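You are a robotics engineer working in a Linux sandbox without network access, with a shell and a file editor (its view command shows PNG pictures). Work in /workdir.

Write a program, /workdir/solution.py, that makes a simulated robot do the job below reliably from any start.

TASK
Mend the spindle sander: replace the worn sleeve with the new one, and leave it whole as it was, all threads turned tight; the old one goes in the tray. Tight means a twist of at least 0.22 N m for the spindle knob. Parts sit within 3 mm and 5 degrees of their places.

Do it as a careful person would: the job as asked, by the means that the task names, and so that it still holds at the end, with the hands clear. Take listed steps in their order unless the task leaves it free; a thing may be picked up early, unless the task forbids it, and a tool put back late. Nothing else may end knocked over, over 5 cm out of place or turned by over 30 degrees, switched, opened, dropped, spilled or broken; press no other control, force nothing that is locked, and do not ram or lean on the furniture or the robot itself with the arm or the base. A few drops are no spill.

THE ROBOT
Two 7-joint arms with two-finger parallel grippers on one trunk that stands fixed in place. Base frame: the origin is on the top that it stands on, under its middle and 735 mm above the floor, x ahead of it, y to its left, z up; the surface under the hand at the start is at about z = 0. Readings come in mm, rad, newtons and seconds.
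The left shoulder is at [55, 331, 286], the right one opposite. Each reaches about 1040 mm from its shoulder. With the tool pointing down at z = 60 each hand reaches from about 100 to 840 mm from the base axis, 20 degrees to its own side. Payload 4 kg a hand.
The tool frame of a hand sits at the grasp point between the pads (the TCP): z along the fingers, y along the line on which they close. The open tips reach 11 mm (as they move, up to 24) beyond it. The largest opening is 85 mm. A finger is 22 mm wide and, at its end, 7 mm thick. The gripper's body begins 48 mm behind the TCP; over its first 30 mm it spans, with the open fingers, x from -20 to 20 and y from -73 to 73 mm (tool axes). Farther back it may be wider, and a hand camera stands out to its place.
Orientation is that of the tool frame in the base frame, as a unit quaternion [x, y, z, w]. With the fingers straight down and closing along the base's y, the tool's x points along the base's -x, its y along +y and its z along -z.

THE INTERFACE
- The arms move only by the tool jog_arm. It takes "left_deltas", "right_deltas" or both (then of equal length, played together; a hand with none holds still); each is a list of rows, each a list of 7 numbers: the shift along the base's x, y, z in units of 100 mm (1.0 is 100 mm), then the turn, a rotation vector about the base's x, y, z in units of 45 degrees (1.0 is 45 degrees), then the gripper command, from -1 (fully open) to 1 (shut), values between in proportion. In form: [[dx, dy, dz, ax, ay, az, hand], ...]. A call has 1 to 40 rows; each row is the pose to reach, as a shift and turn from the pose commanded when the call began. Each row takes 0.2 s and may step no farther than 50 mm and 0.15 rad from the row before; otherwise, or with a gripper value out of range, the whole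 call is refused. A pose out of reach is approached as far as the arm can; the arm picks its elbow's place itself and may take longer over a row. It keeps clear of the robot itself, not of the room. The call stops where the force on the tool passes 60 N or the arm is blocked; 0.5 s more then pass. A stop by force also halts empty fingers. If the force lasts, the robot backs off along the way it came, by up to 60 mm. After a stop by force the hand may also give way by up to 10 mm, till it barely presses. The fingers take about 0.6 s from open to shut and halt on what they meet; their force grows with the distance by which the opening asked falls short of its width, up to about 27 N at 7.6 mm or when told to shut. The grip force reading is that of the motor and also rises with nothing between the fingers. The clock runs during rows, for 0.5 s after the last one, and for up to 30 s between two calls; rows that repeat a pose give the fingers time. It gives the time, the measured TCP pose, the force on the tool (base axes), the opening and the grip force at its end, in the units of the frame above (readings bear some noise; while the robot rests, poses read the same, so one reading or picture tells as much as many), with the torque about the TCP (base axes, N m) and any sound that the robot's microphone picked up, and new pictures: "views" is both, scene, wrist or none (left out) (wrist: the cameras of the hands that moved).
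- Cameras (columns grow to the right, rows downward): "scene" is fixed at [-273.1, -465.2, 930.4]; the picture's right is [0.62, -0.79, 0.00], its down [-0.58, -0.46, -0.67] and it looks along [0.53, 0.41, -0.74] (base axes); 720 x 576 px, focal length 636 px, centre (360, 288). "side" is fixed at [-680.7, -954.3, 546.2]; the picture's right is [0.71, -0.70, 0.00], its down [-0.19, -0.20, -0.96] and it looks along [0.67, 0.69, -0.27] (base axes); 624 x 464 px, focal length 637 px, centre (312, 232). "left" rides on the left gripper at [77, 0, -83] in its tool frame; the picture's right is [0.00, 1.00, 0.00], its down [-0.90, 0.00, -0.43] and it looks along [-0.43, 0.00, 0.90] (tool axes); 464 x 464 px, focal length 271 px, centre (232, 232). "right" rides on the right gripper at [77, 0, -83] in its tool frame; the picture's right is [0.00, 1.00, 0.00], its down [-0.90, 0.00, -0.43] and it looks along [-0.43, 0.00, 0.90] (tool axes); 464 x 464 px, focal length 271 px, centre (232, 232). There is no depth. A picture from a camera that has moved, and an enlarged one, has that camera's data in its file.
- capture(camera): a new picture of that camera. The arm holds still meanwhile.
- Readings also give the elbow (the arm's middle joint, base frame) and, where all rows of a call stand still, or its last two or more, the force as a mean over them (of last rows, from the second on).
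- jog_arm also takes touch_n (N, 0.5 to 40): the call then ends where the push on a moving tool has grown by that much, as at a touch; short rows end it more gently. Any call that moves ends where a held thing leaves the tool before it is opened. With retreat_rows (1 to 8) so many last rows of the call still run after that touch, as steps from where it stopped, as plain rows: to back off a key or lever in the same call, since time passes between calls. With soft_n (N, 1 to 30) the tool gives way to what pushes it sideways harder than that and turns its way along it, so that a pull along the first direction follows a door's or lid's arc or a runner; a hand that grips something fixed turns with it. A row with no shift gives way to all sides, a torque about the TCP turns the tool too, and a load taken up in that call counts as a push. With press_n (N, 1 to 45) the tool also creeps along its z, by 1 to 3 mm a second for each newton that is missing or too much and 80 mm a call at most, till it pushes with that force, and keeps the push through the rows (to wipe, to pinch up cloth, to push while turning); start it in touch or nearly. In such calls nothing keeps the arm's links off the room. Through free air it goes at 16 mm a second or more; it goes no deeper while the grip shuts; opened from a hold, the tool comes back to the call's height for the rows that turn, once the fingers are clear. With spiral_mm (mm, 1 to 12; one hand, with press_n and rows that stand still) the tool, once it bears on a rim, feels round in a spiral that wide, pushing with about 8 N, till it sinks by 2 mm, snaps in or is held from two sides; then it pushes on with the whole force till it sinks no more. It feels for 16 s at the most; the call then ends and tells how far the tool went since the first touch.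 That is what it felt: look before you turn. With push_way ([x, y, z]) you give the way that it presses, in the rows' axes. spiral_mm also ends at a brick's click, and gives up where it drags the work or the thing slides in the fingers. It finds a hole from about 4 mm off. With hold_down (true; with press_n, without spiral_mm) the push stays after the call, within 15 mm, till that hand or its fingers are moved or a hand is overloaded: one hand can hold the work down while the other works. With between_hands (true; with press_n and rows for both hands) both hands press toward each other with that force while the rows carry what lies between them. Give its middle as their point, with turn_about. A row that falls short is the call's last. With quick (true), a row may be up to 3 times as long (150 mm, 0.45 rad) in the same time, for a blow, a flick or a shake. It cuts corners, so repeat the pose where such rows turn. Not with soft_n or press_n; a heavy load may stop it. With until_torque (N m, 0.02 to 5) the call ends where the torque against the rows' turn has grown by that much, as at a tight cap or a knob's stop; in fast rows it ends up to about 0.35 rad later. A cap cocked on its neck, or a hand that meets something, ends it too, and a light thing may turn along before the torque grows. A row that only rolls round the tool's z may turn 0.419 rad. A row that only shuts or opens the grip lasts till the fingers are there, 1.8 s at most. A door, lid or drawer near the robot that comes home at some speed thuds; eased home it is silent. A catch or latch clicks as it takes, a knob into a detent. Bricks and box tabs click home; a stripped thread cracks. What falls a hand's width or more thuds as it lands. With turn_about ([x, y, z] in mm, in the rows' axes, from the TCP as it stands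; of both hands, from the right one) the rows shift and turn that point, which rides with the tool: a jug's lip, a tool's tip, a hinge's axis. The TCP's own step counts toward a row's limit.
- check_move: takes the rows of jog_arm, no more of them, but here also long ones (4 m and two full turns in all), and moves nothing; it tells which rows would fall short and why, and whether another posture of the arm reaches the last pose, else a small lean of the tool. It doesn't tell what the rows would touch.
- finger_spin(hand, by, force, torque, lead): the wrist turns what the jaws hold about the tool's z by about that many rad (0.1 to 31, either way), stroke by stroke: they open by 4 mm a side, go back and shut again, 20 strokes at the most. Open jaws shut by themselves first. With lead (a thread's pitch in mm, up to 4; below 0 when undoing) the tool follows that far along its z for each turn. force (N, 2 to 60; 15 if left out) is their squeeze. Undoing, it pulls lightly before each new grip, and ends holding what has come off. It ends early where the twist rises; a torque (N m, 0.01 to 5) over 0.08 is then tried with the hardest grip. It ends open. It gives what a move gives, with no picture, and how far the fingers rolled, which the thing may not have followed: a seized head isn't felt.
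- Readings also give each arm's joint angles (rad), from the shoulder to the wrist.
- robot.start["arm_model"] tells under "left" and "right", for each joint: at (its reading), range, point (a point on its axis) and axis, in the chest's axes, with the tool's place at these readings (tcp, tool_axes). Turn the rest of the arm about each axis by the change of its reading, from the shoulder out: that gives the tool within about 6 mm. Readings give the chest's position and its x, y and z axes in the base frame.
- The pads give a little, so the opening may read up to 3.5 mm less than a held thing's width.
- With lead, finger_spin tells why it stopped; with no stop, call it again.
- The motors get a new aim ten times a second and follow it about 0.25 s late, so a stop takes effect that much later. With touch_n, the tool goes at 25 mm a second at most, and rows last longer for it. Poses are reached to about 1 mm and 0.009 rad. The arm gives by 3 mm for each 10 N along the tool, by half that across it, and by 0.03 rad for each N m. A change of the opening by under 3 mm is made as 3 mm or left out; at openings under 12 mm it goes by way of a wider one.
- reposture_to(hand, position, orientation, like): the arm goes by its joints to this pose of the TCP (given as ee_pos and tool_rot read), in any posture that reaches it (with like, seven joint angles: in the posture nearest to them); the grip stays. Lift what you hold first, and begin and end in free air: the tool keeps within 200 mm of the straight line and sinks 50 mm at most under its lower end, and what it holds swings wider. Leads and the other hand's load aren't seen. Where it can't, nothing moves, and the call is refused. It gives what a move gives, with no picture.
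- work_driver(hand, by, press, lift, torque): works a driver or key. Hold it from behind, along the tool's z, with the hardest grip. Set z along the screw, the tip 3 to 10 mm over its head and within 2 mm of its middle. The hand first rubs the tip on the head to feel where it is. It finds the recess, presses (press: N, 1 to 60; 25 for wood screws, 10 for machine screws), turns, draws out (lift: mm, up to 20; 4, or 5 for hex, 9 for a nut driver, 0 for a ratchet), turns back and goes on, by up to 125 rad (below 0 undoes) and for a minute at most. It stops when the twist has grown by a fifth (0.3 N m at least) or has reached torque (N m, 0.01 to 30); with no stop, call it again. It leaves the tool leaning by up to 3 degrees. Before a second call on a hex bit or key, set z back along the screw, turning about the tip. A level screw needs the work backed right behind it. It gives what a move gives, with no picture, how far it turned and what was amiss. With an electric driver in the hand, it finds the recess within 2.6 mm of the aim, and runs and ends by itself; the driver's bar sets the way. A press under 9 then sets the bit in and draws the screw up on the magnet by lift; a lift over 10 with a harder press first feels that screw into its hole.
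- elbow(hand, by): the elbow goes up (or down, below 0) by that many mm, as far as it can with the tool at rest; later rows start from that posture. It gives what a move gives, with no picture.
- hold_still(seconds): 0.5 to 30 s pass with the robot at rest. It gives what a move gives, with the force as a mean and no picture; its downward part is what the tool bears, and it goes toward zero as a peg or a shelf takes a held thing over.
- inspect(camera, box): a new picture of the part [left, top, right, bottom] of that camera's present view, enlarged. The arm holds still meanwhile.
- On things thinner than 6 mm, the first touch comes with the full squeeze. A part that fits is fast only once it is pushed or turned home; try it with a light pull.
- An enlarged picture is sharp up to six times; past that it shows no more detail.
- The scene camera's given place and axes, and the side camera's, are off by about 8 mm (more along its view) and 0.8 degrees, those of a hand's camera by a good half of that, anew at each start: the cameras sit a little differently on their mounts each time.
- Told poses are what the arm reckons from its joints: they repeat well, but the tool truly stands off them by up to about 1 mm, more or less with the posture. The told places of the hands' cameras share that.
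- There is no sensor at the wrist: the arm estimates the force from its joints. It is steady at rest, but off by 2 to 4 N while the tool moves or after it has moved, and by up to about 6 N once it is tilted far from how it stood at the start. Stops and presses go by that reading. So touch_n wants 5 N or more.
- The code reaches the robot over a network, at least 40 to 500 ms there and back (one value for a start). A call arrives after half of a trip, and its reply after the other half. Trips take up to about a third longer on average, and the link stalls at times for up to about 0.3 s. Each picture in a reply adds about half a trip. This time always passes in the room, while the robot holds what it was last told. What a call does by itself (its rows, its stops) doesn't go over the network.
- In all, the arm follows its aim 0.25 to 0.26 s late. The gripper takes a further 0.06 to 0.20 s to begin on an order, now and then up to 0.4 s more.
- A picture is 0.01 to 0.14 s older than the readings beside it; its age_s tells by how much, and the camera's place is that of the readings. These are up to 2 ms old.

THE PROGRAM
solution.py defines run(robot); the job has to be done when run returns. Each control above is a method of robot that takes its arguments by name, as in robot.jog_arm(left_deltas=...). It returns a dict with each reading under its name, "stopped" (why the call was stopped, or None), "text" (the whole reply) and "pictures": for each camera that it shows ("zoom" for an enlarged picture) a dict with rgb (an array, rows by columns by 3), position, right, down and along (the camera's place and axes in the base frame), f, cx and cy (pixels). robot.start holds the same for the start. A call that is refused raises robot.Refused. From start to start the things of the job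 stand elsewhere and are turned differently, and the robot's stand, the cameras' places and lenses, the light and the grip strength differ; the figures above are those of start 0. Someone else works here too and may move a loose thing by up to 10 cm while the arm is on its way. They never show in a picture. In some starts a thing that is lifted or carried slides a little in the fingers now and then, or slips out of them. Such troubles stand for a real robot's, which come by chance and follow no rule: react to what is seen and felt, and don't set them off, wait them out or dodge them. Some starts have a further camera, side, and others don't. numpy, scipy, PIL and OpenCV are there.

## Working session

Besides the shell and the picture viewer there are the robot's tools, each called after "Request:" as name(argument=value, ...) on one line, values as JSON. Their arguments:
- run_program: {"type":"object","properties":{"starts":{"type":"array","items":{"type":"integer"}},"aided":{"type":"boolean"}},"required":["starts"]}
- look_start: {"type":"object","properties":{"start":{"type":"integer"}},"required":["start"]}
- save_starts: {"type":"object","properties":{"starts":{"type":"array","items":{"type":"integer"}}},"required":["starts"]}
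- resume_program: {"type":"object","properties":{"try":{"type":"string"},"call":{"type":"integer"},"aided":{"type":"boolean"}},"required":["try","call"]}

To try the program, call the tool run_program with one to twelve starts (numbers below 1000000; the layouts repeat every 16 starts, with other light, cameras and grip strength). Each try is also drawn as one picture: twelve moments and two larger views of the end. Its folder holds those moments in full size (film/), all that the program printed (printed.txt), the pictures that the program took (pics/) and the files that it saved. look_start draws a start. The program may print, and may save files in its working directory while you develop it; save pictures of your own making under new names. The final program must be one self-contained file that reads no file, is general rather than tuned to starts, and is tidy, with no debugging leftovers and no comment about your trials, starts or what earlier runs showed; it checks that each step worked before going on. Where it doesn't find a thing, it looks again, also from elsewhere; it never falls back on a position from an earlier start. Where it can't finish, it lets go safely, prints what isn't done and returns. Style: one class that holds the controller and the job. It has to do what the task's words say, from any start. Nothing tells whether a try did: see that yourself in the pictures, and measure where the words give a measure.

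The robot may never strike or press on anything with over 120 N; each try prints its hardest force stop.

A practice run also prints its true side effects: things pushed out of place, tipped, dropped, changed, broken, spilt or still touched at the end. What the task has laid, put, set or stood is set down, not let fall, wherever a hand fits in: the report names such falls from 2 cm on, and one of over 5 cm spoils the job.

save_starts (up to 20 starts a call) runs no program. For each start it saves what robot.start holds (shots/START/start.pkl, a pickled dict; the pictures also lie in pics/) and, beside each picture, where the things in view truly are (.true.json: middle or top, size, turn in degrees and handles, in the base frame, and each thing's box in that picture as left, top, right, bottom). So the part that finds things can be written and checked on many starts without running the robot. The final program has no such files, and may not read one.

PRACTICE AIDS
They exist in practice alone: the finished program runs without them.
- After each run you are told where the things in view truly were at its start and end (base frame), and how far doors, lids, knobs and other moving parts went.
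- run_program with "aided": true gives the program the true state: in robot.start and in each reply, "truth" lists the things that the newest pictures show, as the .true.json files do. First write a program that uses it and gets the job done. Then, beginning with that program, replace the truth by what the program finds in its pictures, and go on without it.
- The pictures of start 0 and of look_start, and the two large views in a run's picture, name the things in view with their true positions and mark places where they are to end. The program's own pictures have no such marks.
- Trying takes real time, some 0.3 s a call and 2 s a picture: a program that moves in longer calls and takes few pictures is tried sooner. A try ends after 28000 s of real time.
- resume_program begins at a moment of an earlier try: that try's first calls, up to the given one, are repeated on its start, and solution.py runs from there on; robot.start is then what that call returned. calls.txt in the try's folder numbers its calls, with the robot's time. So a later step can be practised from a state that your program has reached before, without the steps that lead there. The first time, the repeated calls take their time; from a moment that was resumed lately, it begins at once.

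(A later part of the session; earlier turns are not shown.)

View /workdir/pics/m1.png

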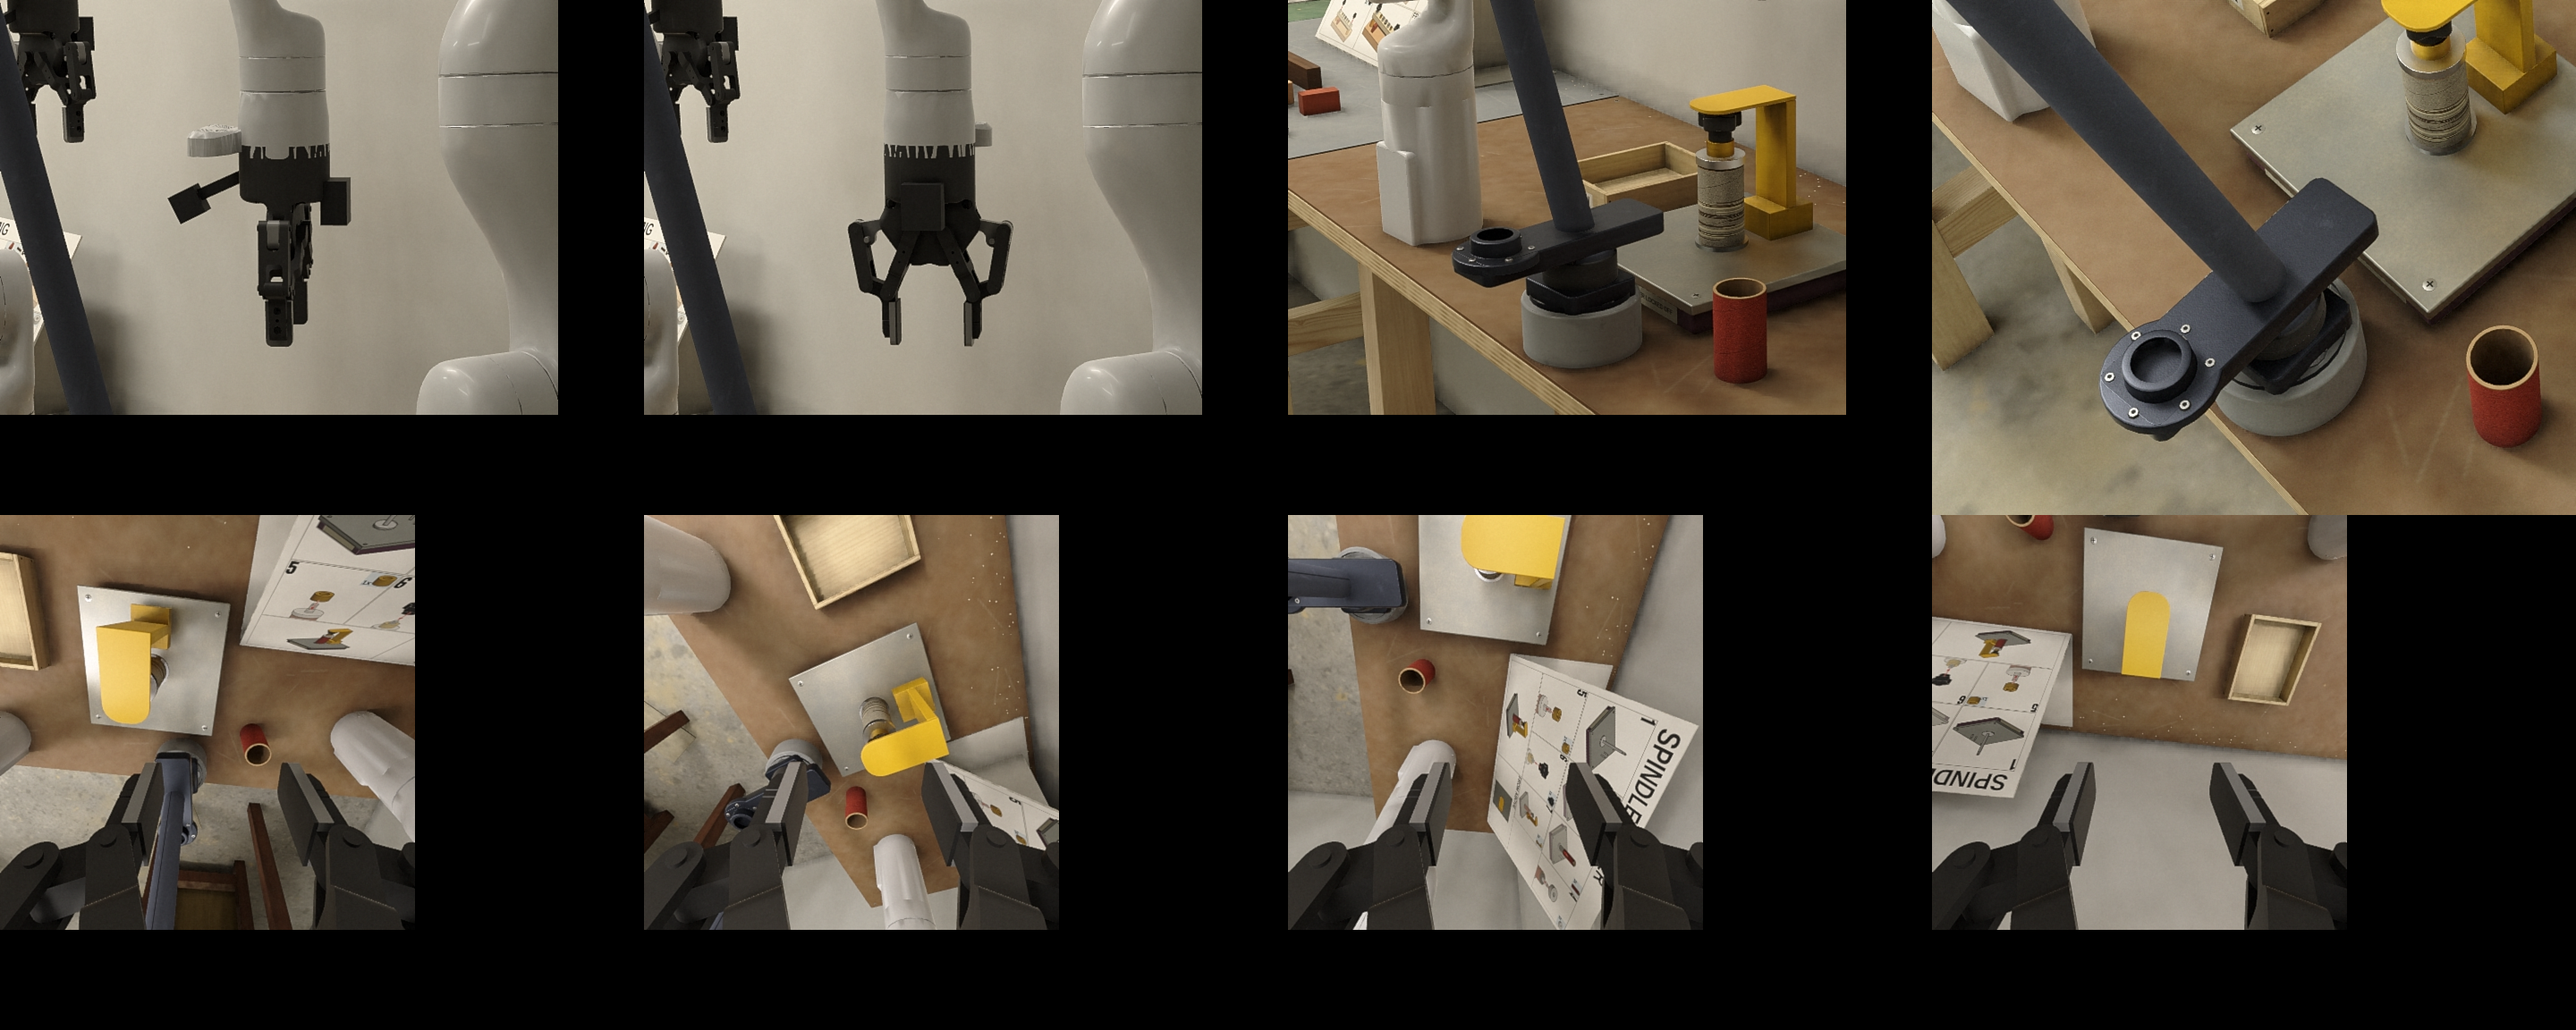

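```bash
cd /workdir && ls && cat devlib.py kin.py t1.py mont.py summ.py mk.sh && ls shots runs
```

```text
devlib.py
e1.py
e10.py
e11.py
e2.py
e3.py
e4.py
e5.py
e6.py
e7.py
e8.py
e9.py
kin.py
mk.sh
mont.py
pics
runs
shots
solution.py
start0
summ.py
t1.py
import numpy as np
from scipy.spatial.transform import Rotation as Rot
np.set_printoptions(precision=2,suppress=True,linewidth=200)
D=Rot.from_quat([0,1,0,0])
def down(yaw): return Rot.from_euler('z',yaw,degrees=True)*D
def G(w): return float(np.clip(1-2*w/85.0,-1,1))
import builtins
_log=open('log.txt','w')
def print(*a): builtins.print(*a,file=_log,flush=True)
class Dev:
    def __init__(s,robot):
        s.r=robot; s.st=robot.start; s.cmd={}; s.cams={}; s.g={}
        for h in('left','right'):
            s.sync(h); s.g[h]=-1 if s.st[h+'_finger_force']<3 and s.st[h+'_width']>80 else (1 if s.st[h+'_finger_force']>10 else G(s.st[h+'_width']))
        s.truth={}; s.upd(s.st)
    def upd(s,r):
        if 'right_ee_pos' in r: s.st=r
        t=r.get('truth')
        if t:
            if isinstance(t,dict): t=t.get('things',t)
            for th in t: s.truth[th['name']]=th
        return r
    def sync(s,h): s.cmd[h]=(np.array(s.st[h+'_ee_pos'],float),Rot.from_quat(s.st[h+'_tool_rot']))
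    def pos(s,h): return np.array(s.st[h+'_ee_pos'],float)
    def show(s,h,tag=''):
        r=s.st; p,R=s.cmd[h]
        e=(Rot.from_quat(r[h+'_tool_rot'])*R.inv()).as_rotvec()
        extra=[l for l in r['text'].split('\n') if not l.startswith(('left_','right_','time','chest','hardest','stops so')) and 'joints allow' not in l]
        print(f"{tag} t={r['time']} p={r[h+'_ee_pos']} e={np.round(s.pos(h)-p,1).tolist()} re={np.degrees(e)[2]:.1f} F={r[h+'_wrist_force']} Tz={r[h+'_ft_torque'][2]} w={r[h+'_width']} gf={r[h+'_finger_force']} elx={r[h+'_elbow'][0]:.0f}",[e.replace("the force on the tool changed by as much as was asked; the commanded pose now lies on the row's line, as far along as the tool got","TOUCH")[:230] for e in extra])
    def move(s,h,pos=None,R=None,g=None,d=None,step=40,rstep=0.13,hold=0,tag='',**kw):
        p0,R0=s.cmd[h]
        if d is not None: pos=p0+np.array(d)
        pos=p0 if pos is None else np.array(pos,float); R=R0 if R is None else R
        if g is not None: s.g[h]=g
        dd=pos-p0; rv=(R*R0.inv()).as_rotvec()
        n=int(max(np.linalg.norm(dd)/step,np.linalg.norm(rv)/rstep))+1
        rows=[[float(v) for v in list(dd*(i+1)/n/100)+list(rv*(i+1)/n/(np.pi/4))+[s.g[h]]] for i in range(n)]
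        rows+=[rows[-1]]*hold
        r=s.upd(s.r.jog_arm(**{h+'_deltas':rows},**kw))
        s.cmd[h]=(pos,R)
        s.show(h,tag)
        if r['stopped'] or any(k in kw for k in('press_n','soft_n')): s.sync(h)
        return r
    def zoom(s,cam,P,rad):
        if cam in('scene','side'):
            if cam not in s.cams: s.cams[cam]=s.r.start['pictures'].get(cam) or s.r.capture(camera=cam)['pictures'][cam]
            c=s.cams[cam]
        else: c=s.r.capture(camera=cam)['pictures'][cam]
        v=np.array(P)-c['position']; z=v@c['along']; u=c['cx']+c['f']*(v@c['right'])/z; w=c['cy']+c['f']*(v@c['down'])/z; k=c['f']*rad/z
        H,W=c['rgb'].shape[:2]
        box=[int(max(0,u-k)),int(max(0,w-k)),int(min(W,u+k)),int(min(H,w+k))]
        return s.upd(s.r.inspect(camera=cam,box=box))
    def tr(s,*names):
        for n in names:
            t=s.truth.get(n); print('   truth',n,t and [v for k,v in t.items() if k not in('name','box')])
    def roll(s,h,ang,dz=0,pre=None,post=None,g=None,rs=0.2,tag='',**kw):
        p0,R0=s.cmd[h]; a=np.radians(ang); n=int(abs(a)/rs)+1
        if g is not None: s.g[h]=g
        rows=[[0,0,0,0,0,0,s.g[h]]]*(pre or 0)
        rows+=[[0,0,dz*(i+1)/n/100,0,0,a*(i+1)/n/(np.pi/4),s.g[h]] for i in range(n)]
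        rows+=[rows[-1]]*(post or 0)
        r=s.upd(s.r.jog_arm(**{h+'_deltas':[[float(x) for x in q] for q in rows]},**kw))
        s.cmd[h]=(p0+[0,0,dz],Rot.from_rotvec([0,0,a])*R0)
        s.show(h,tag)
        if r['stopped'] or any(k in kw for k in('press_n','soft_n')): s.sync(h)
        return r
import numpy as np,pickle
from scipy.spatial.transform import Rotation as Rot
class Arm:
    def __init__(s,m,chest):
        s.q0=np.array(m['at']); s.pt=np.array(m['point'])+chest; s.ax=np.array(m['axis']); s.ax/=np.linalg.norm(s.ax,axis=1)[:,None]
        s.tcp=np.array(m['tcp'])+chest; s.R0=np.array(m['tool_axes']).T; s.rng=np.array(m['range'])
    def fk(s,q):
        R=np.eye(3);t=np.zeros(3);P=[];A=[]
        for i in range(7):
            P.append(R@s.pt[i]+t);A.append(R@s.ax[i])
            Ri=Rot.from_rotvec(s.ax[i]*(q[i]-s.q0[i])).as_matrix()
            t=t+R@(s.pt[i]-Ri@s.pt[i]);R=R@Ri
        return R@s.tcp+t,R@s.R0,np.array(P),np.array(A)
def load(s,h):
    d=pickle.load(open(f'shots/{s}/start.pkl','rb')); return Arm(d['arm_model'][h],np.array(d['chest position'])),d
from kin import *
np.set_printoptions(precision=2,suppress=True,linewidth=200)
D=Rot.from_quat([0,1,0,0])
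def down(y): return Rot.from_euler('z',y,degrees=True)*D
def follow(a,q,p1,R1,W=np.ones(7),k=0,qn=None):
    p0,R0,_,_=a.fk(q); R0=Rot.from_matrix(R0); rv=(R1*R0.inv()).as_rotvec(); n=40
    for i in range(1,n+1):
        pt=p0+(np.array(p1)-p0)*i/n; Rt=Rot.from_rotvec(rv*i/n)*R0
        for _ in range(2):
            p,R,P,A=a.fk(q); J=np.vstack([np.cross(A,p-P).T/1000,A.T])
            e=np.r_[(pt-p)/1000,(Rt*Rot.from_matrix(R).inv()).as_rotvec()]
            JW=J*W; q=q+W*(JW.T@np.linalg.solve(JW@JW.T+1e-6*np.eye(6),e))
    return q
def test(s,h,seq,**k):
    a,d=load(s,h); q=np.array(d[h+'_joint angles'])
    for p,y,el in seq:
        q=follow(a,q,p,down(y),**k); print(s,h,np.round(a.fk(q)[2][3]),el,q)
test(1,'left',[([300,450,400],0,[28,582,621])])
test(7,'left',[([300,450,400],0,[4,338,703])])
test(1,'right',[([200,42,330],-3.5,[120,-255,696]),([373,42,230],-7,[213,-200,656]),([373,42,62],-7,[265,-142,601]),([373,42,250],-7,[207,-205,660]),([200,0,260],-7,[114,-273,699]),([250,100,260],-7,[165,-186,667])])
test(2,'right',[([200,-88,330],-100,[53,-357,706]),([95,-88,230],-200,[57,-351,706]),([95,-88,110],-200,[94,-237,695]),([95,-88,62],-200,[103,-172,674]),([95,-88,250],-200,[53,-363,705]),([200,0,260],-200,[99,-267,700]),([250,100,260],-200,[144,-178,669])])
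test(0,'right',[([200,-134,330],-90,[20,-385,701]),([59,-134,230],-180,[-7,-399,696]),([59,-134,110],-180,[114,-267,698])])
import sys
from PIL import Image
out=sys.argv[1]; cols=int(sys.argv[2]); sc=float(sys.argv[3]); fs=sys.argv[4:]
ims=[Image.open(f).convert('RGB') for f in fs]
ims=[i.resize((int(i.width*sc),int(i.height*sc)),Image.LANCZOS) for i in ims]
w=max(i.width for i in ims);h=max(i.height for i in ims)
rows=(len(ims)+cols-1)//cols
M=Image.new('RGB',(w*cols,h*rows))
for k,i in enumerate(ims): M.paste(i,((k%cols)*w,(k//cols)*h))
M.save(out)
import json,pickle,sys,glob,os
for s in sorted(int(os.path.basename(p)) for p in glob.glob('shots/*')):
    d=pickle.load(open(f'shots/{s}/start.pkl','rb'))
    t=json.load(open(f'shots/{s}/pics/000_scene.true.json'))
    print(s,list(d['pictures']),d['left_ee_pos'],d['right_ee_pos'],d['chest position'],d['pictures']['scene']['position'], d['pictures']['scene']['f'],d['pictures']['left']['f'],d['pictures']['right']['f'])
    for th in t['things']:
        print('    ',th['name'],th.get('centre',th.get('top')),th['size'],th['yaw'],th.get('foot_top_z'))
#!/bin/sh
cat /workdir/devlib.py "$1" > /workdir/solution.py
runs:
002_start0
003_start0
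004_start0
005_start0
006_start0
007_start0
008_start0
008_start1
008_start10
008_start11
008_start2
008_start3
008_start4
008_start5
008_start6
008_start7
008_start8
008_start9
010_start0
011_start0
012_start0
013_start0
014_start0
015_start0
015_start2
015_start3
016_start0

shots:
0
1
10
100
1000
1001
1002
1003
1004
1005
101
102
103
11
12
13
14
15
16
17
18
19
2
3
4
5
6
7
8
9
```

View /workdir/start0/pics/000_scene.png

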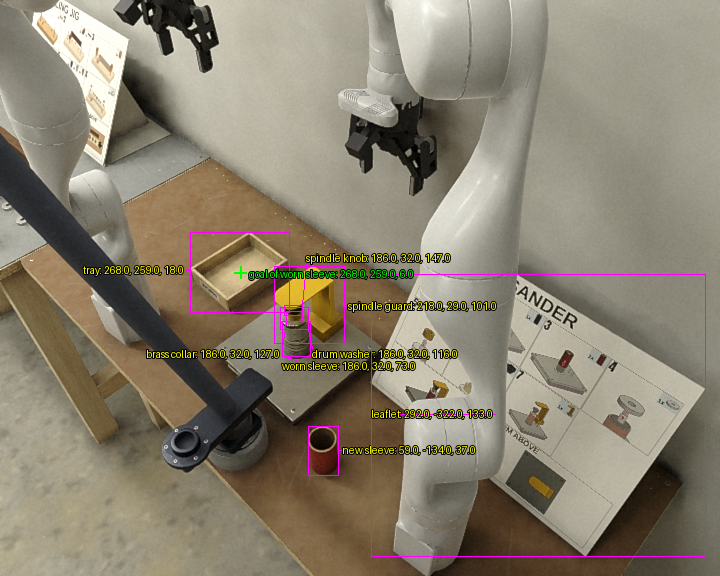

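```bash
cd /workdir && ls runs/016_start0/pics runs/010_start0/pics runs/002_start0/pics && cat e11.py && cat shots/0/pics/000_scene.true.json | head -c 3000 && python3 summ.py | head -150
```

```text
runs/002_start0/pics:
000_left.json
000_left.png
000_right.json
000_right.png
000_scene.json
000_scene.png
000_side.json
000_side.png
001_zoom.json
001_zoom.png
002_zoom.json
002_zoom.png
004_right.json
004_right.png
005_right.json
005_right.png
005_scene.json
005_scene.png
006_zoom.json
006_zoom.png
007_zoom.json
007_zoom.png
008_right.json
008_right.png
008_scene.json
008_scene.png
009_right.json
009_right.png
009_scene.json
009_scene.png
010_zoom.json
010_zoom.png

runs/010_start0/pics:
033_right.json
033_right.png
036_right.json
036_right.png
082_right.json
082_right.png
083_side.json
083_side.png
084_zoom.json
084_zoom.png
091_right.json
091_right.png
093_right.json
093_right.png
094_zoom.json
094_zoom.png
096_right.json
096_right.png
098_zoom.json
098_zoom.png
099_right.json
099_right.png
104_right.json
104_right.png
107_right.json
107_right.png
109_right.json
109_right.png
110_zoom.json
110_zoom.png
111_right.json
111_right.png
117_right.json
117_right.png
119_right.json
119_right.png
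120_scene.json
120_scene.png
121_zoom.json
121_zoom.png
123_right.json
123_right.png
124_zoom.json
124_zoom.png
125_right.json
125_right.png
127_zoom.json
127_zoom.png

runs/016_start0/pics:
000_left.json
000_left.png
000_right.json
000_right.png
000_scene.json
000_scene.png
000_side.json
000_side.png
003_zoom.json
003_zoom.png
006_zoom.json
006_zoom.png
007_zoom.json
007_zoom.png
008_zoom.json
008_zoom.png
009_right.json
009_right.png
010_right.json
010_right.png
011_right.json
011_right.png
013_right.json
013_right.png
def run(robot):
    d=Dev(robot); h='right'
    d.move('left',[250,480,430])
    d.move(h,[150,-20,300],down(-50))
    d.zoom('side',[150,-20,400],170)
    d.move(h,[150,-20,300],down(-140),g=G(56))
    d.zoom('side',[150,-20,400],170)
    d.zoom('side',[0,0,130],170)
    d.zoom('scene',[0,0,130],150)
    d.move(h,[200,-60,330],down(-180),views='wrist')
    d.move(h,[200,120,330],down(-120),views='wrist')
    d.move(h,[200,-100,380],down(-90),views='wrist')
    d.move(h,[250,30,400],down(0),views='wrist')
{"time_s": 0.0, "things": [{"name": "new sleeve", "centre": [59.0, -134.0, 37.0], "size": [43.0, 43.0, 74.0], "yaw": -141.0, "tilt": 0, "foot_top_z": [0.0, 74.0], "box": [308, 426, 338, 475]}, {"name": "drum washer", "centre": [186.0, 32.0, 116.0], "size": [46.0, 46.0, 8.0], "yaw": -97.0, "tilt": 0, "foot_top_z": [112.0, 120.0], "box": [280, 307, 308, 329]}, {"name": "brass collar", "centre": [186.0, 32.0, 127.0], "size": [26.0, 26.0, 14.0], "yaw": -97.0, "tilt": 0, "foot_top_z": [120.0, 134.0], "box": [286, 311, 302, 321]}, {"name": "spindle guard", "centre": [218.0, 29.0, 101.0], "size": [50.0, 116.0, 137.0], "yaw": -97.0, "tilt": 0, "foot_top_z": [32.0, 169.0], "box": [274, 266, 344, 343]}, {"name": "spindle knob", "centre": [186.0, 32.0, 147.0], "size":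 [40.0, 38.0, 26.0], "yaw": -97.0, "tilt": 0, "foot_top_z": [134.0, 160.0], "box": [284, 305, 302, 315]}, {"name": "worn sleeve", "centre": [186.0, 32.0, 73.0], "size": [43.0, 43.0, 74.0], "yaw": -97.0, "tilt": 0, "foot_top_z": [36.0, 110.0], "box": [282, 321, 310, 356]}, {"name": "worn tray", "top": [268.0, 259.0, 6.0], "size": [108.0, 138.0], "yaw": -97.0}, {"name": "leaflet", "centre": [292.0, -322.0, 133.0], "size": [420.0, 193.0, 265.0], "yaw": -97.0, "tilt": 0, "foot_top_z": [0.0, 265.0], "box": [371, 274, 705, 556]}, {"name": "tray", "centre": [268.0, 259.0, 18.0], "size": [120.0, 150.0, 35.0], "yaw": -97.0, "tilt": 0, "foot_top_z": [0.0, 35.0], "box": [190, 232, 289, 312]}]}0 ['scene', 'right', 'left', 'side'] [308.0, 341.3, 426.7] [376.0, -20.3, 315.5] [-0.1, 0.1, 285.8] [-273.1 -465.2  930.4] 636.5 270.7 270.7
     new sleeve [59.0, -134.0, 37.0] [43.0, 43.0, 74.0] -141.0 [0.0, 74.0]
     drum washer [186.0, 32.0, 116.0] [46.0, 46.0, 8.0] -97.0 [112.0, 120.0]
     brass collar [186.0, 32.0, 127.0] [26.0, 26.0, 14.0] -97.0 [120.0, 134.0]
     spindle guard [218.0, 29.0, 101.0] [50.0, 116.0, 137.0] -97.0 [32.0, 169.0]
     spindle knob [186.0, 32.0, 147.0] [40.0, 38.0, 26.0] -97.0 [134.0, 160.0]
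     worn sleeve [186.0, 32.0, 73.0] [43.0, 43.0, 74.0] -97.0 [36.0, 110.0]
     worn tray [268.0, 259.0, 6.0] [108.0, 138.0] -97.0 None
     leaflet [292.0, -322.0, 133.0] [420.0, 193.0, 265.0] -97.0 [0.0, 265.0]
     tray [268.0, 259.0, 18.0] [120.0, 150.0, 35.0] -97.0 [0.0, 35.0]
1 ['scene', 'right', 'left', 'side'] [403.4, 363.9, 404.4] [373.2, -46.4, 315.0] [-0.0, -0.0, 285.7] [-467.5 -512.3 1244.4] 791.3 270.7 270.7
     new sleeve [373.0, 42.0, 37.0] [43.0, 43.0, 74.0] 23.0 [0.0, 74.0]
     drum washer [186.0, 32.0, 116.0] [46.0, 46.0, 8.0] -97.0 [112.0, 120.0]
     brass collar [186.0, 32.0, 127.0] [26.0, 26.0, 14.0] -97.0 [120.0, 134.0]
     spindle guard [218.0, 29.0, 101.0] [50.0, 116.0, 137.0] -97.0 [32.0, 169.0]
     spindle knob [186.0, 32.0, 147.0] [40.0, 38.0, 26.0] -97.0 [134.0, 160.0]
     worn sleeve [186.0, 32.0, 73.0] [43.0, 43.0, 74.0] -97.0 [36.0, 110.0]
     worn tray [268.0, 259.0, 6.0] [108.0, 138.0] -97.0 None
     leaflet [251.0, -316.0, 133.0] [420.0, 193.0, 265.0] -99.0 [0.0, 265.0]
     tray [268.0, 259.0, 18.0] [120.0, 150.0, 35.0] -97.0 [0.0, 35.0]
2 ['scene', 'right', 'left', 'side'] [350.4, 472.8, 408.3] [372.6, 50.0, 380.8] [0.1, 0.0, 285.9] [-448.4 -872.8  866. ] 791.3 270.7 270.7
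     new sleeve [95.0, -88.0, 37.0] [43.0, 43.0, 74.0] -84.0 [0.0, 74.0]
     drum washer [186.0, 132.0, 116.0] [46.0, 46.0, 8.0] -97.0 [112.0, 120.0]
     brass collar [186.0, 132.0, 127.0] [26.0, 26.0, 14.0] -97.0 [120.0, 134.0]
     spindle guard [218.0, 129.0, 101.0] [50.0, 116.0, 137.0] -97.0 [32.0, 169.0]
     spindle knob [186.0, 132.0, 147.0] [40.0, 38.0, 26.0] -97.0 [134.0, 160.0]
     worn sleeve [186.0, 132.0, 73.0] [43.0, 43.0, 74.0] -97.0 [36.0, 110.0]
     worn tray [268.0, 359.0, 6.0] [108.0, 138.0] -97.0 None
     leaflet [279.0, -215.0, 133.0] [420.0, 193.0, 265.0] -95.0 [0.0, 265.0]
     tray [268.0, 359.0, 18.0] [120.0, 150.0, 35.0] -97.0 [0.0, 35.0]
3 ['scene', 'right', 'left', 'side'] [398.9, 483.4, 358.1] [372.7, 51.2, 376.7] [-0.1, -0.2, 285.7] [-260.8 -556.8  784.1] 618.5 270.7 270.7
     new sleeve [103.0, -82.0, 37.0] [43.0, 43.0, 74.0] -6.0 [0.0, 74.0]
     drum washer [186.0, 132.0, 116.0] [46.0, 46.0, 8.0] -97.0 [112.0, 120.0]
     brass collar [186.0, 132.0, 127.0] [26.0, 26.0, 14.0] -97.0 [120.0, 134.0]
     spindle guard [218.0, 129.0, 101.0] [50.0, 116.0, 137.0] -97.0 [32.0, 169.0]
     spindle knob [186.0, 132.0, 147.0] [40.0, 38.0, 26.0] -97.0 [134.0, 160.0]
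     worn sleeve [186.0, 132.0, 73.0] [43.0, 43.0, 74.0] -97.0 [36.0, 110.0]
     worn tray [268.0, 359.0, 6.0] [108.0, 138.0] -97.0 None
     tray [268.0, 359.0, 18.0] [120.0, 150.0, 35.0] -97.0 [0.0, 35.0]
     leaflet [292.0, -222.0, 133.0] [420.0, 193.0, 265.0] -97.0 [0.0, 265.0]
4 ['scene', 'right', 'left', 'side'] [338.1, 312.4, 406.5] [376.5, 4.0, 314.9] [-0.1, -0.1, 285.8] [-666.  -792.8  890.8] 791.3 270.7 270.7
     new sleeve [51.0, -113.0, 37.0] [43.0, 43.0, 74.0] -177.0 [0.0, 74.0]
     drum washer [186.0, 32.0, 116.0] [46.0, 46.0, 8.0] -97.0 [112.0, 120.0]
     brass collar [186.0, 32.0, 127.0] [26.0, 26.0, 14.0] -97.0 [120.0, 134.0]
     spindle guard [218.0, 29.0, 101.0] [50.0, 116.0, 137.0] -97.0 [32.0, 169.0]
     spindle knob [186.0, 32.0, 147.0] [40.0, 38.0, 26.0] -97.0 [134.0, 160.0]
     worn sleeve [186.0, 32.0, 73.0] [43.0, 43.0, 74.0] -97.0 [36.0, 110.0]
     worn tray [268.0, 259.0, 6.0] [108.0, 138.0] -97.0 None
     tray [268.0, 259.0, 18.0] [120.0, 150.0, 35.0] -97.0 [0.0, 35.0]
     leaflet [278.0, -326.0, 133.0] [420.0, 193.0, 265.0] -95.0 [0.0, 265.0]
5 ['scene', 'right', 'left', 'side'] [390.8, 377.2, 358.0] [376.0, 13.2, 396.1] [0.1, 0.0, 285.9] [-392.5 -560.6  753. ] 706.1 270.7 270.7
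     new sleeve [125.0, -157.0, 37.0] [43.0, 43.0, 74.0] 104.0 [0.0, 74.0]
     drum washer [186.0, 32.0, 116.0] [46.0, 46.0, 8.0] -96.0 [112.0, 120.0]
     brass collar [186.0, 32.0, 127.0] [26.0, 26.0, 14.0] -96.0 [120.0, 134.0]
     spindle guard [218.0, 29.0, 101.0] [50.0, 116.0, 137.0] -96.0 [32.0, 169.0]
     spindle knob [186.0, 32.0, 147.0] [40.0, 38.0, 26.0] -96.0 [134.0, 160.0]
     worn sleeve [186.0, 32.0, 73.0] [43.0, 43.0, 74.0] -96.0 [36.0, 110.0]
     worn tray [268.0, 260.0, 6.0] [108.0, 138.0] -96.0 None
     tray [268.0, 260.0, 18.0] [120.0, 150.0, 35.0] -96.0 [0.0, 35.0]
6 ['scene', 'right', 'left', 'side'] [357.7, 546.9, 393.8] [374.7, 34.9, 315.3] [0.1, -0.1, 285.9] [-610.4 -705.8  918.6] 791.3 270.7 270.7
     new sleeve [123.0, -45.0, 37.0] [43.0, 43.0, 74.0] -18.0 [0.0, 74.0]
     drum washer [186.0, 132.0, 116.0] [46.0, 46.0, 8.0] -97.0 [112.0, 120.0]
     brass collar [186.0, 132.0, 127.0] [26.0, 26.0, 14.0] -97.0 [120.0, 134.0]
     spindle guard [218.0, 129.0, 101.0] [50.0, 116.0, 137.0] -97.0 [32.0, 169.0]
     spindle knob [186.0, 132.0, 147.0] [40.0, 38.0, 26.0] -97.0 [134.0, 160.0]
     worn sleeve [186.0, 132.0, 73.0] [43.0, 43.0, 74.0] -97.0 [36.0, 110.0]
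     worn tray [268.0, 359.0, 6.0] [108.0, 138.0] -97.0 None
     leaflet [283.0, -210.0, 133.0] [420.0, 193.0, 265.0] -95.0 [0.0, 265.0]
     tray [268.0, 359.0, 18.0] [120.0, 150.0, 35.0] -97.0 [0.0, 35.0]
7 ['scene', 'right', 'left', 'side'] [384.0, 496.3, 386.9] [374.0, 40.4, 314.8] [-0.0, 0.2, 285.7] [-275.2 -640.2  743.4] 611.8 270.7 270.7
     new sleeve [355.0, 122.0, 37.0] [43.0, 43.0, 74.0] -28.0 [0.0, 74.0]
     drum washer [186.0, 82.0, 116.0] [46.0, 46.0, 8.0] -96.0 [112.0, 120.0]
     brass collar [186.0, 82.0, 127.0] [26.0, 26.0, 14.0] -96.0 [120.0, 134.0]
     spindle guard [218.0, 79.0, 101.0] [50.0, 116.0, 137.0] -96.0 [32.0, 169.0]
     spindle knob [186.0, 82.0, 147.0] [40.0, 38.0, 26.0] -96.0 [134.0, 160.0]
     worn sleeve [186.0, 82.0, 73.0] [43.0, 43.0, 74.0] -96.0 [36.0, 110.0]
     worn tray [268.0, 310.0, 6.0] [108.0, 138.0] -96.0 None
     leaflet [286.0, -262.0, 133.0] [420.0, 193.0, 265.0] -96.0 [0.0, 265.0]
     tray [268.0, 310.0, 18.0] [120.0, 150.0, 35.0] -96.0 [0.0, 35.0]
8 ['scene', 'right', 'left', 'side'] [364.5, 280.0, 346.0] [372.7, -51.9, 348.7] [0.1, 0.1, 285.8] [-451.5 -555.9  735.3] 741.6 270.7 270.7
     new sleeve [77.0, -128.0, 37.0] [43.0, 43.0, 74.0] -54.0 [0.0, 74.0]
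     drum washer [186.0, 32.0, 116.0] [46.0, 46.0, 8.0] -96.0 [112.0, 120.0]
     brass collar [186.0, 32.0, 127.0] [26.0, 26.0, 14.0] -96.0 [120.0, 134.0]
     spindle guard [218.0, 29.0, 101.0] [50.0, 116.0, 137.0] -96.0 [32.0, 169.0]
     spindle knob [186.0, 32.0, 147.0] [40.0, 38.0, 26.0] -96.0 [134.0, 160.0]
     worn sleeve [186.0, 32.0, 73.0] [43.0, 43.0, 74.0] -96.0 [36.0, 110.0]
     worn tray [268.0, 260.0, 6.0] [108.0, 138.0] -96.0 None
     tray [268.0, 260.0, 18.0] [120.0, 150.0, 35.0] -96.0 [0.0, 35.0]
     leaflet [281.0, -323.0, 133.0] [420.0, 193.0, 265.0] -96.0 [0.0, 265.0]
9 ['scene', 'right', 'left', 'side'] [410.4, 474.7, 373.7] [375.7, 21.1, 421.7] [0.1, -0.1, 285.8] [-807.8 -747.3  475.5] 791.3 270.7 270.7
     new sleeve [23.0, 97.0, 37.0] [43.0, 43.0, 74.0] -144.0 [0.0, 74.0]
     drum washer [186.0, 132.0, 116.0] [46.0, 46.0, 8.0] -97.0 [112.0, 120.0]
     brass collar [186.0, 132.0, 127.0] [26.0, 26.0, 14.0] -97.0 [120.0, 134.0]
     spindle guard [218.0, 129.0, 101.0] [50.0, 116.0, 137.0] -97.0 [32.0, 169.0]
     spindle knob [186.0, 132.0, 147.0] [40.0, 38.0, 26.0] -97.0 [134.0, 160.0]
     worn sleeve [186.0, 132.0, 73.0] [43.0, 43.0, 74.0] -97.0 [36.0, 110.0]
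     worn tray [268.0, 359.0, 6.0] [108.0, 138.0] -97.0 None
     tray [268.0, 359.0, 18.0] [120.0, 150.0, 35.0] -97.0 [0.0, 35.0]
     leaflet [269.0, -229.0, 133.0] [420.0, 193.0, 265.0] -96.0 [0.0, 265.0]
10 ['scene', 'right', 'left', 'side'] [385.1, 463.4, 422.5] [375.3, 25.1, 315.1] [-0.0, -0.1, 285.6] [-289.6 -573.3  835.7] 592.9 270.7 270.7
     new sleeve [85.0, -162.0, 37.0] [43.0, 43.0, 74.0] -25.0 [0.0, 74.0]
     drum washer [186.0, 82.0, 116.0] [46.0, 46.0, 8.0] -97.0 [112.0, 120.0]
     brass collar [186.0, 82.0, 127.0] [26.0, 26.0, 14.0] -97.0 [120.0, 134.0]
     spindle guard [218.0, 79.0, 101.0] [50.0, 116.0, 137.0] -97.0 [32.0, 169.0]
     spindle knob [186.0, 82.0, 147.0] [40.0, 38.0, 26.0] -97.0 [134.0, 160.0]
     worn sleeve [186.0, 82.0, 73.0] [43.0, 43.0, 74.0] -97.0 [36.0, 110.0]
     worn tray [268.0, 309.0, 6.0] [108.0, 138.0] -97.0 None
     leaflet [292.0, -272.0, 133.0] [420.0, 193.0, 265.0] -97.0 [0.0, 265.0]
     tray [268.0, 309.0, 18.0] [120.0, 150.0, 35.0] -97.0 [0.0, 35.0]
11 ['scene', 'right', 'left', 'side'] [355.5, 411.3, 436.5] [375.8, 18.7, 423.8] [-0.2, -0.1, 285.7] [-514.2 -679.1 1049.2] 791.3 270.7 270.7
     new sleeve [122.0, -93.0, 37.0] [43.0, 43.0, 74.0] -167.0 [0.0, 74.0]
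     drum washer [186.0, 132.0, 116.0] [46.0, 46.0, 8.0] -97.0 [112.0, 120.0]
     brass collar [186.0, 132.0, 127.0] [26.0, 26.0, 14.0] -97.0 [120.0, 134.0]
     spindle guard [218.0, 129.0, 101.0] [50.0, 116.0, 137.0] -97.0 [32.0, 169.0]
     spindle knob [186.0, 132.0, 147.0] [40.0, 38.0, 26.0] -97.0 [134.0, 160.0]
     worn sleeve [186.0, 132.0, 73.0] [43.0, 43.0, 74.0] -97.0 [36.0, 110.0]
     worn tray [268.0, 359.0, 6.0] [108.0, 138.0] -97.0 None
     leaflet [292.0, -222.0, 133.0] [420.0, 193.0, 265.0] -97.0 [0.0, 265.0]
     tray [268.0, 359.0, 18.0] [120.0, 150.0, 35.0] -97.0 [0.0, 35.0]
12 ['scene', 'right', 'left', 'side'] [326.6, 434.6, 440.1] [370.9, 62.6, 315.0] [-0.1, 0.0, 285.8] [-581.4 -749.8  908.1] 791.3 270.7 270.7
     new sleeve [125.0, -105.0, 37.0] [43.0, 43.0, 74.0] -73.0 [0.0, 74.0]
     drum washer [186.0, 132.0, 116.0] [46.0, 46.0, 8.0] -97.0 [112.0, 120.0]
     brass collar [186.0, 132.0, 127.0] [26.0, 26.0, 14.0] -97.0 [120.0, 134.0]
     spindle guard [218.0, 129.0, 101.0] [50.0, 116.0, 137.0] -97.0 [32.0, 169.0]
     spindle knob [186.0, 132.0, 147.0] [40.0, 38.0, 26.0] -97.0 [134.0, 160.0]
     worn sleeve [186.0, 132.0, 73.0] [43.0, 43.0, 74.0] -97.0 [36.0, 110.0]
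     worn tray [268.0, 359.0, 6.0] [108.0, 138.0] -97.0 None
     leaflet [280.0, -219.0, 133.0] [420.0, 193.0, 265.0] -93.0 [0.0, 265.0]
     tray [268.0, 359.0, 18.0] [120.0, 150.0, 35.0] -97.0 [0.0, 35.0]
13 ['scene', 'right', 'left', 'side'] [368.0, 275.7, 335.4] [372.2, -55.7, 394.1] [-0.1, -0.0, 286.2] [-392.8 -534.8  801.8] 741.9 270.7 270.7
     new sleeve [110.0, -177.0, 37.0] [43.0, 43.0, 74.0] 98.0 [0.0, 74.0]
     drum washer [186.0, 32.0, 116.0] [46.0, 46.0, 8.0] -97.0 [112.0, 120.0]
     brass collar [186.0, 32.0, 127.0] [26.0, 26.0, 14.0] -97.0 [120.0, 134.0]
     spindle guard [218.0, 29.0, 101.0] [50.0, 116.0, 137.0] -97.0 [32.0, 169.0]
     spindle knob [186.0, 32.0, 147.0] [40.0, 38.0, 26.0] -97.0 [134.0, 160.0]
     worn sleeve [186.0, 32.0, 73.0] [43.0, 43.0, 74.0] -97.0 [36.0, 110.0]
     worn tray [268.0, 259.0, 6.0] [108.0, 138.0] -97.0 None
     tray [268.0, 259.0, 18.0] [120.0, 150.0, 35.0] -97.0 [0.0, 35.0]
     leaflet [281.0, -319.0, 133.0] [420.0, 193.0, 265.0] -99.0 [0.0, 265.0]
14 ['scene', 'right', 'left', 'side'] [377.4, 390.9, 376.6] [374.1, -41.3, 395.2] [0.1, -0.0, 285.9] [-112.7   36.4  790.2] 268.5 270.7 270.7
     new sleeve [41.0, -91.0, 37.0] [43.0, 43.0, 74.0] -12.0 [0.0, 74.0]
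     drum washer [186.0, 32.0, 116.0] [46.0, 46.0, 8.0] -97.0 [112.0, 120.0]
     brass collar [186.0, 32.0, 127.0] [26.0, 26.0, 14.0] -97.0 [120.0, 134.0]
     spindle guard [218.0, 29.0, 101.0] [50.0, 116.0, 137.0] -97.0 [32.0, 169.0]
     spindle knob [186.0, 32.0, 147.0] [40.0, 38.0, 26.0] -97.0 [134.0, 160.0]
     worn sleeve [186.0, 32.0, 73.0] [43.0, 43.0, 74.0] -97.0 [36.0, 110.0]
     worn tray [268.0, 259.0, 6.0] [108.0, 138.0] -97.0 None
     tray [268.0, 259.0, 18.0] [120.0, 150.0, 35.0] -97.0 [0.0, 35.0]
     leaflet [277.0, -323.0, 133.0] [420.0, 193.0, 265.0] -93.0 [0.0, 265.0]
15 ['scene', 'right', 'left', 'side'] [365.3, 487.1, 358.2] [374.8, 34.5, 315.2] [-0.3, -0.1, 285.9] [-401.8 -555.8 1197.2] 791.3 270.7 270.7
```

```bash
cd /workdir && python3 mont.py pics/m1.png 2 1.5 runs/016_start0/pics/009_right.png runs/016_start0/pics/010_right.png runs/016_start0/pics/011_right.png runs/016_start0/pics/013_right.png; python3 mont.py pics/m2.png 4 0.8 runs/010_start0/pics/*_right.png;  python3 mont.py pics/m3.png 3 0.7 runs/010_start0/pics/*_zoom.png runs/002_start0/pics/*_zoom.png; cat runs/010_start0/pics/094_zoom.json; cat runs/010_start0/pics/093_right.json
```

```text
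{"position": [-680.7, -954.3, 546.2], "right": [0.7148, -0.6993, 0.0], "down": [-0.1922, -0.1964, -0.9615], "along": [0.6724, 0.6873, -0.2748], "f": 7783.2, "cx": 721.1, "cy": 12.2, "age_s": 0.092}{"position": [196.5, 106.9, 273.4], "right": [0.9929, -0.1189, -0.0035], "down": [-0.1061, -0.8983, 0.4264], "along": [-0.0538, -0.423, -0.9045], "f": 270.7, "cx": 232.0, "cy": 232.0, "age_s": 0.087}
```

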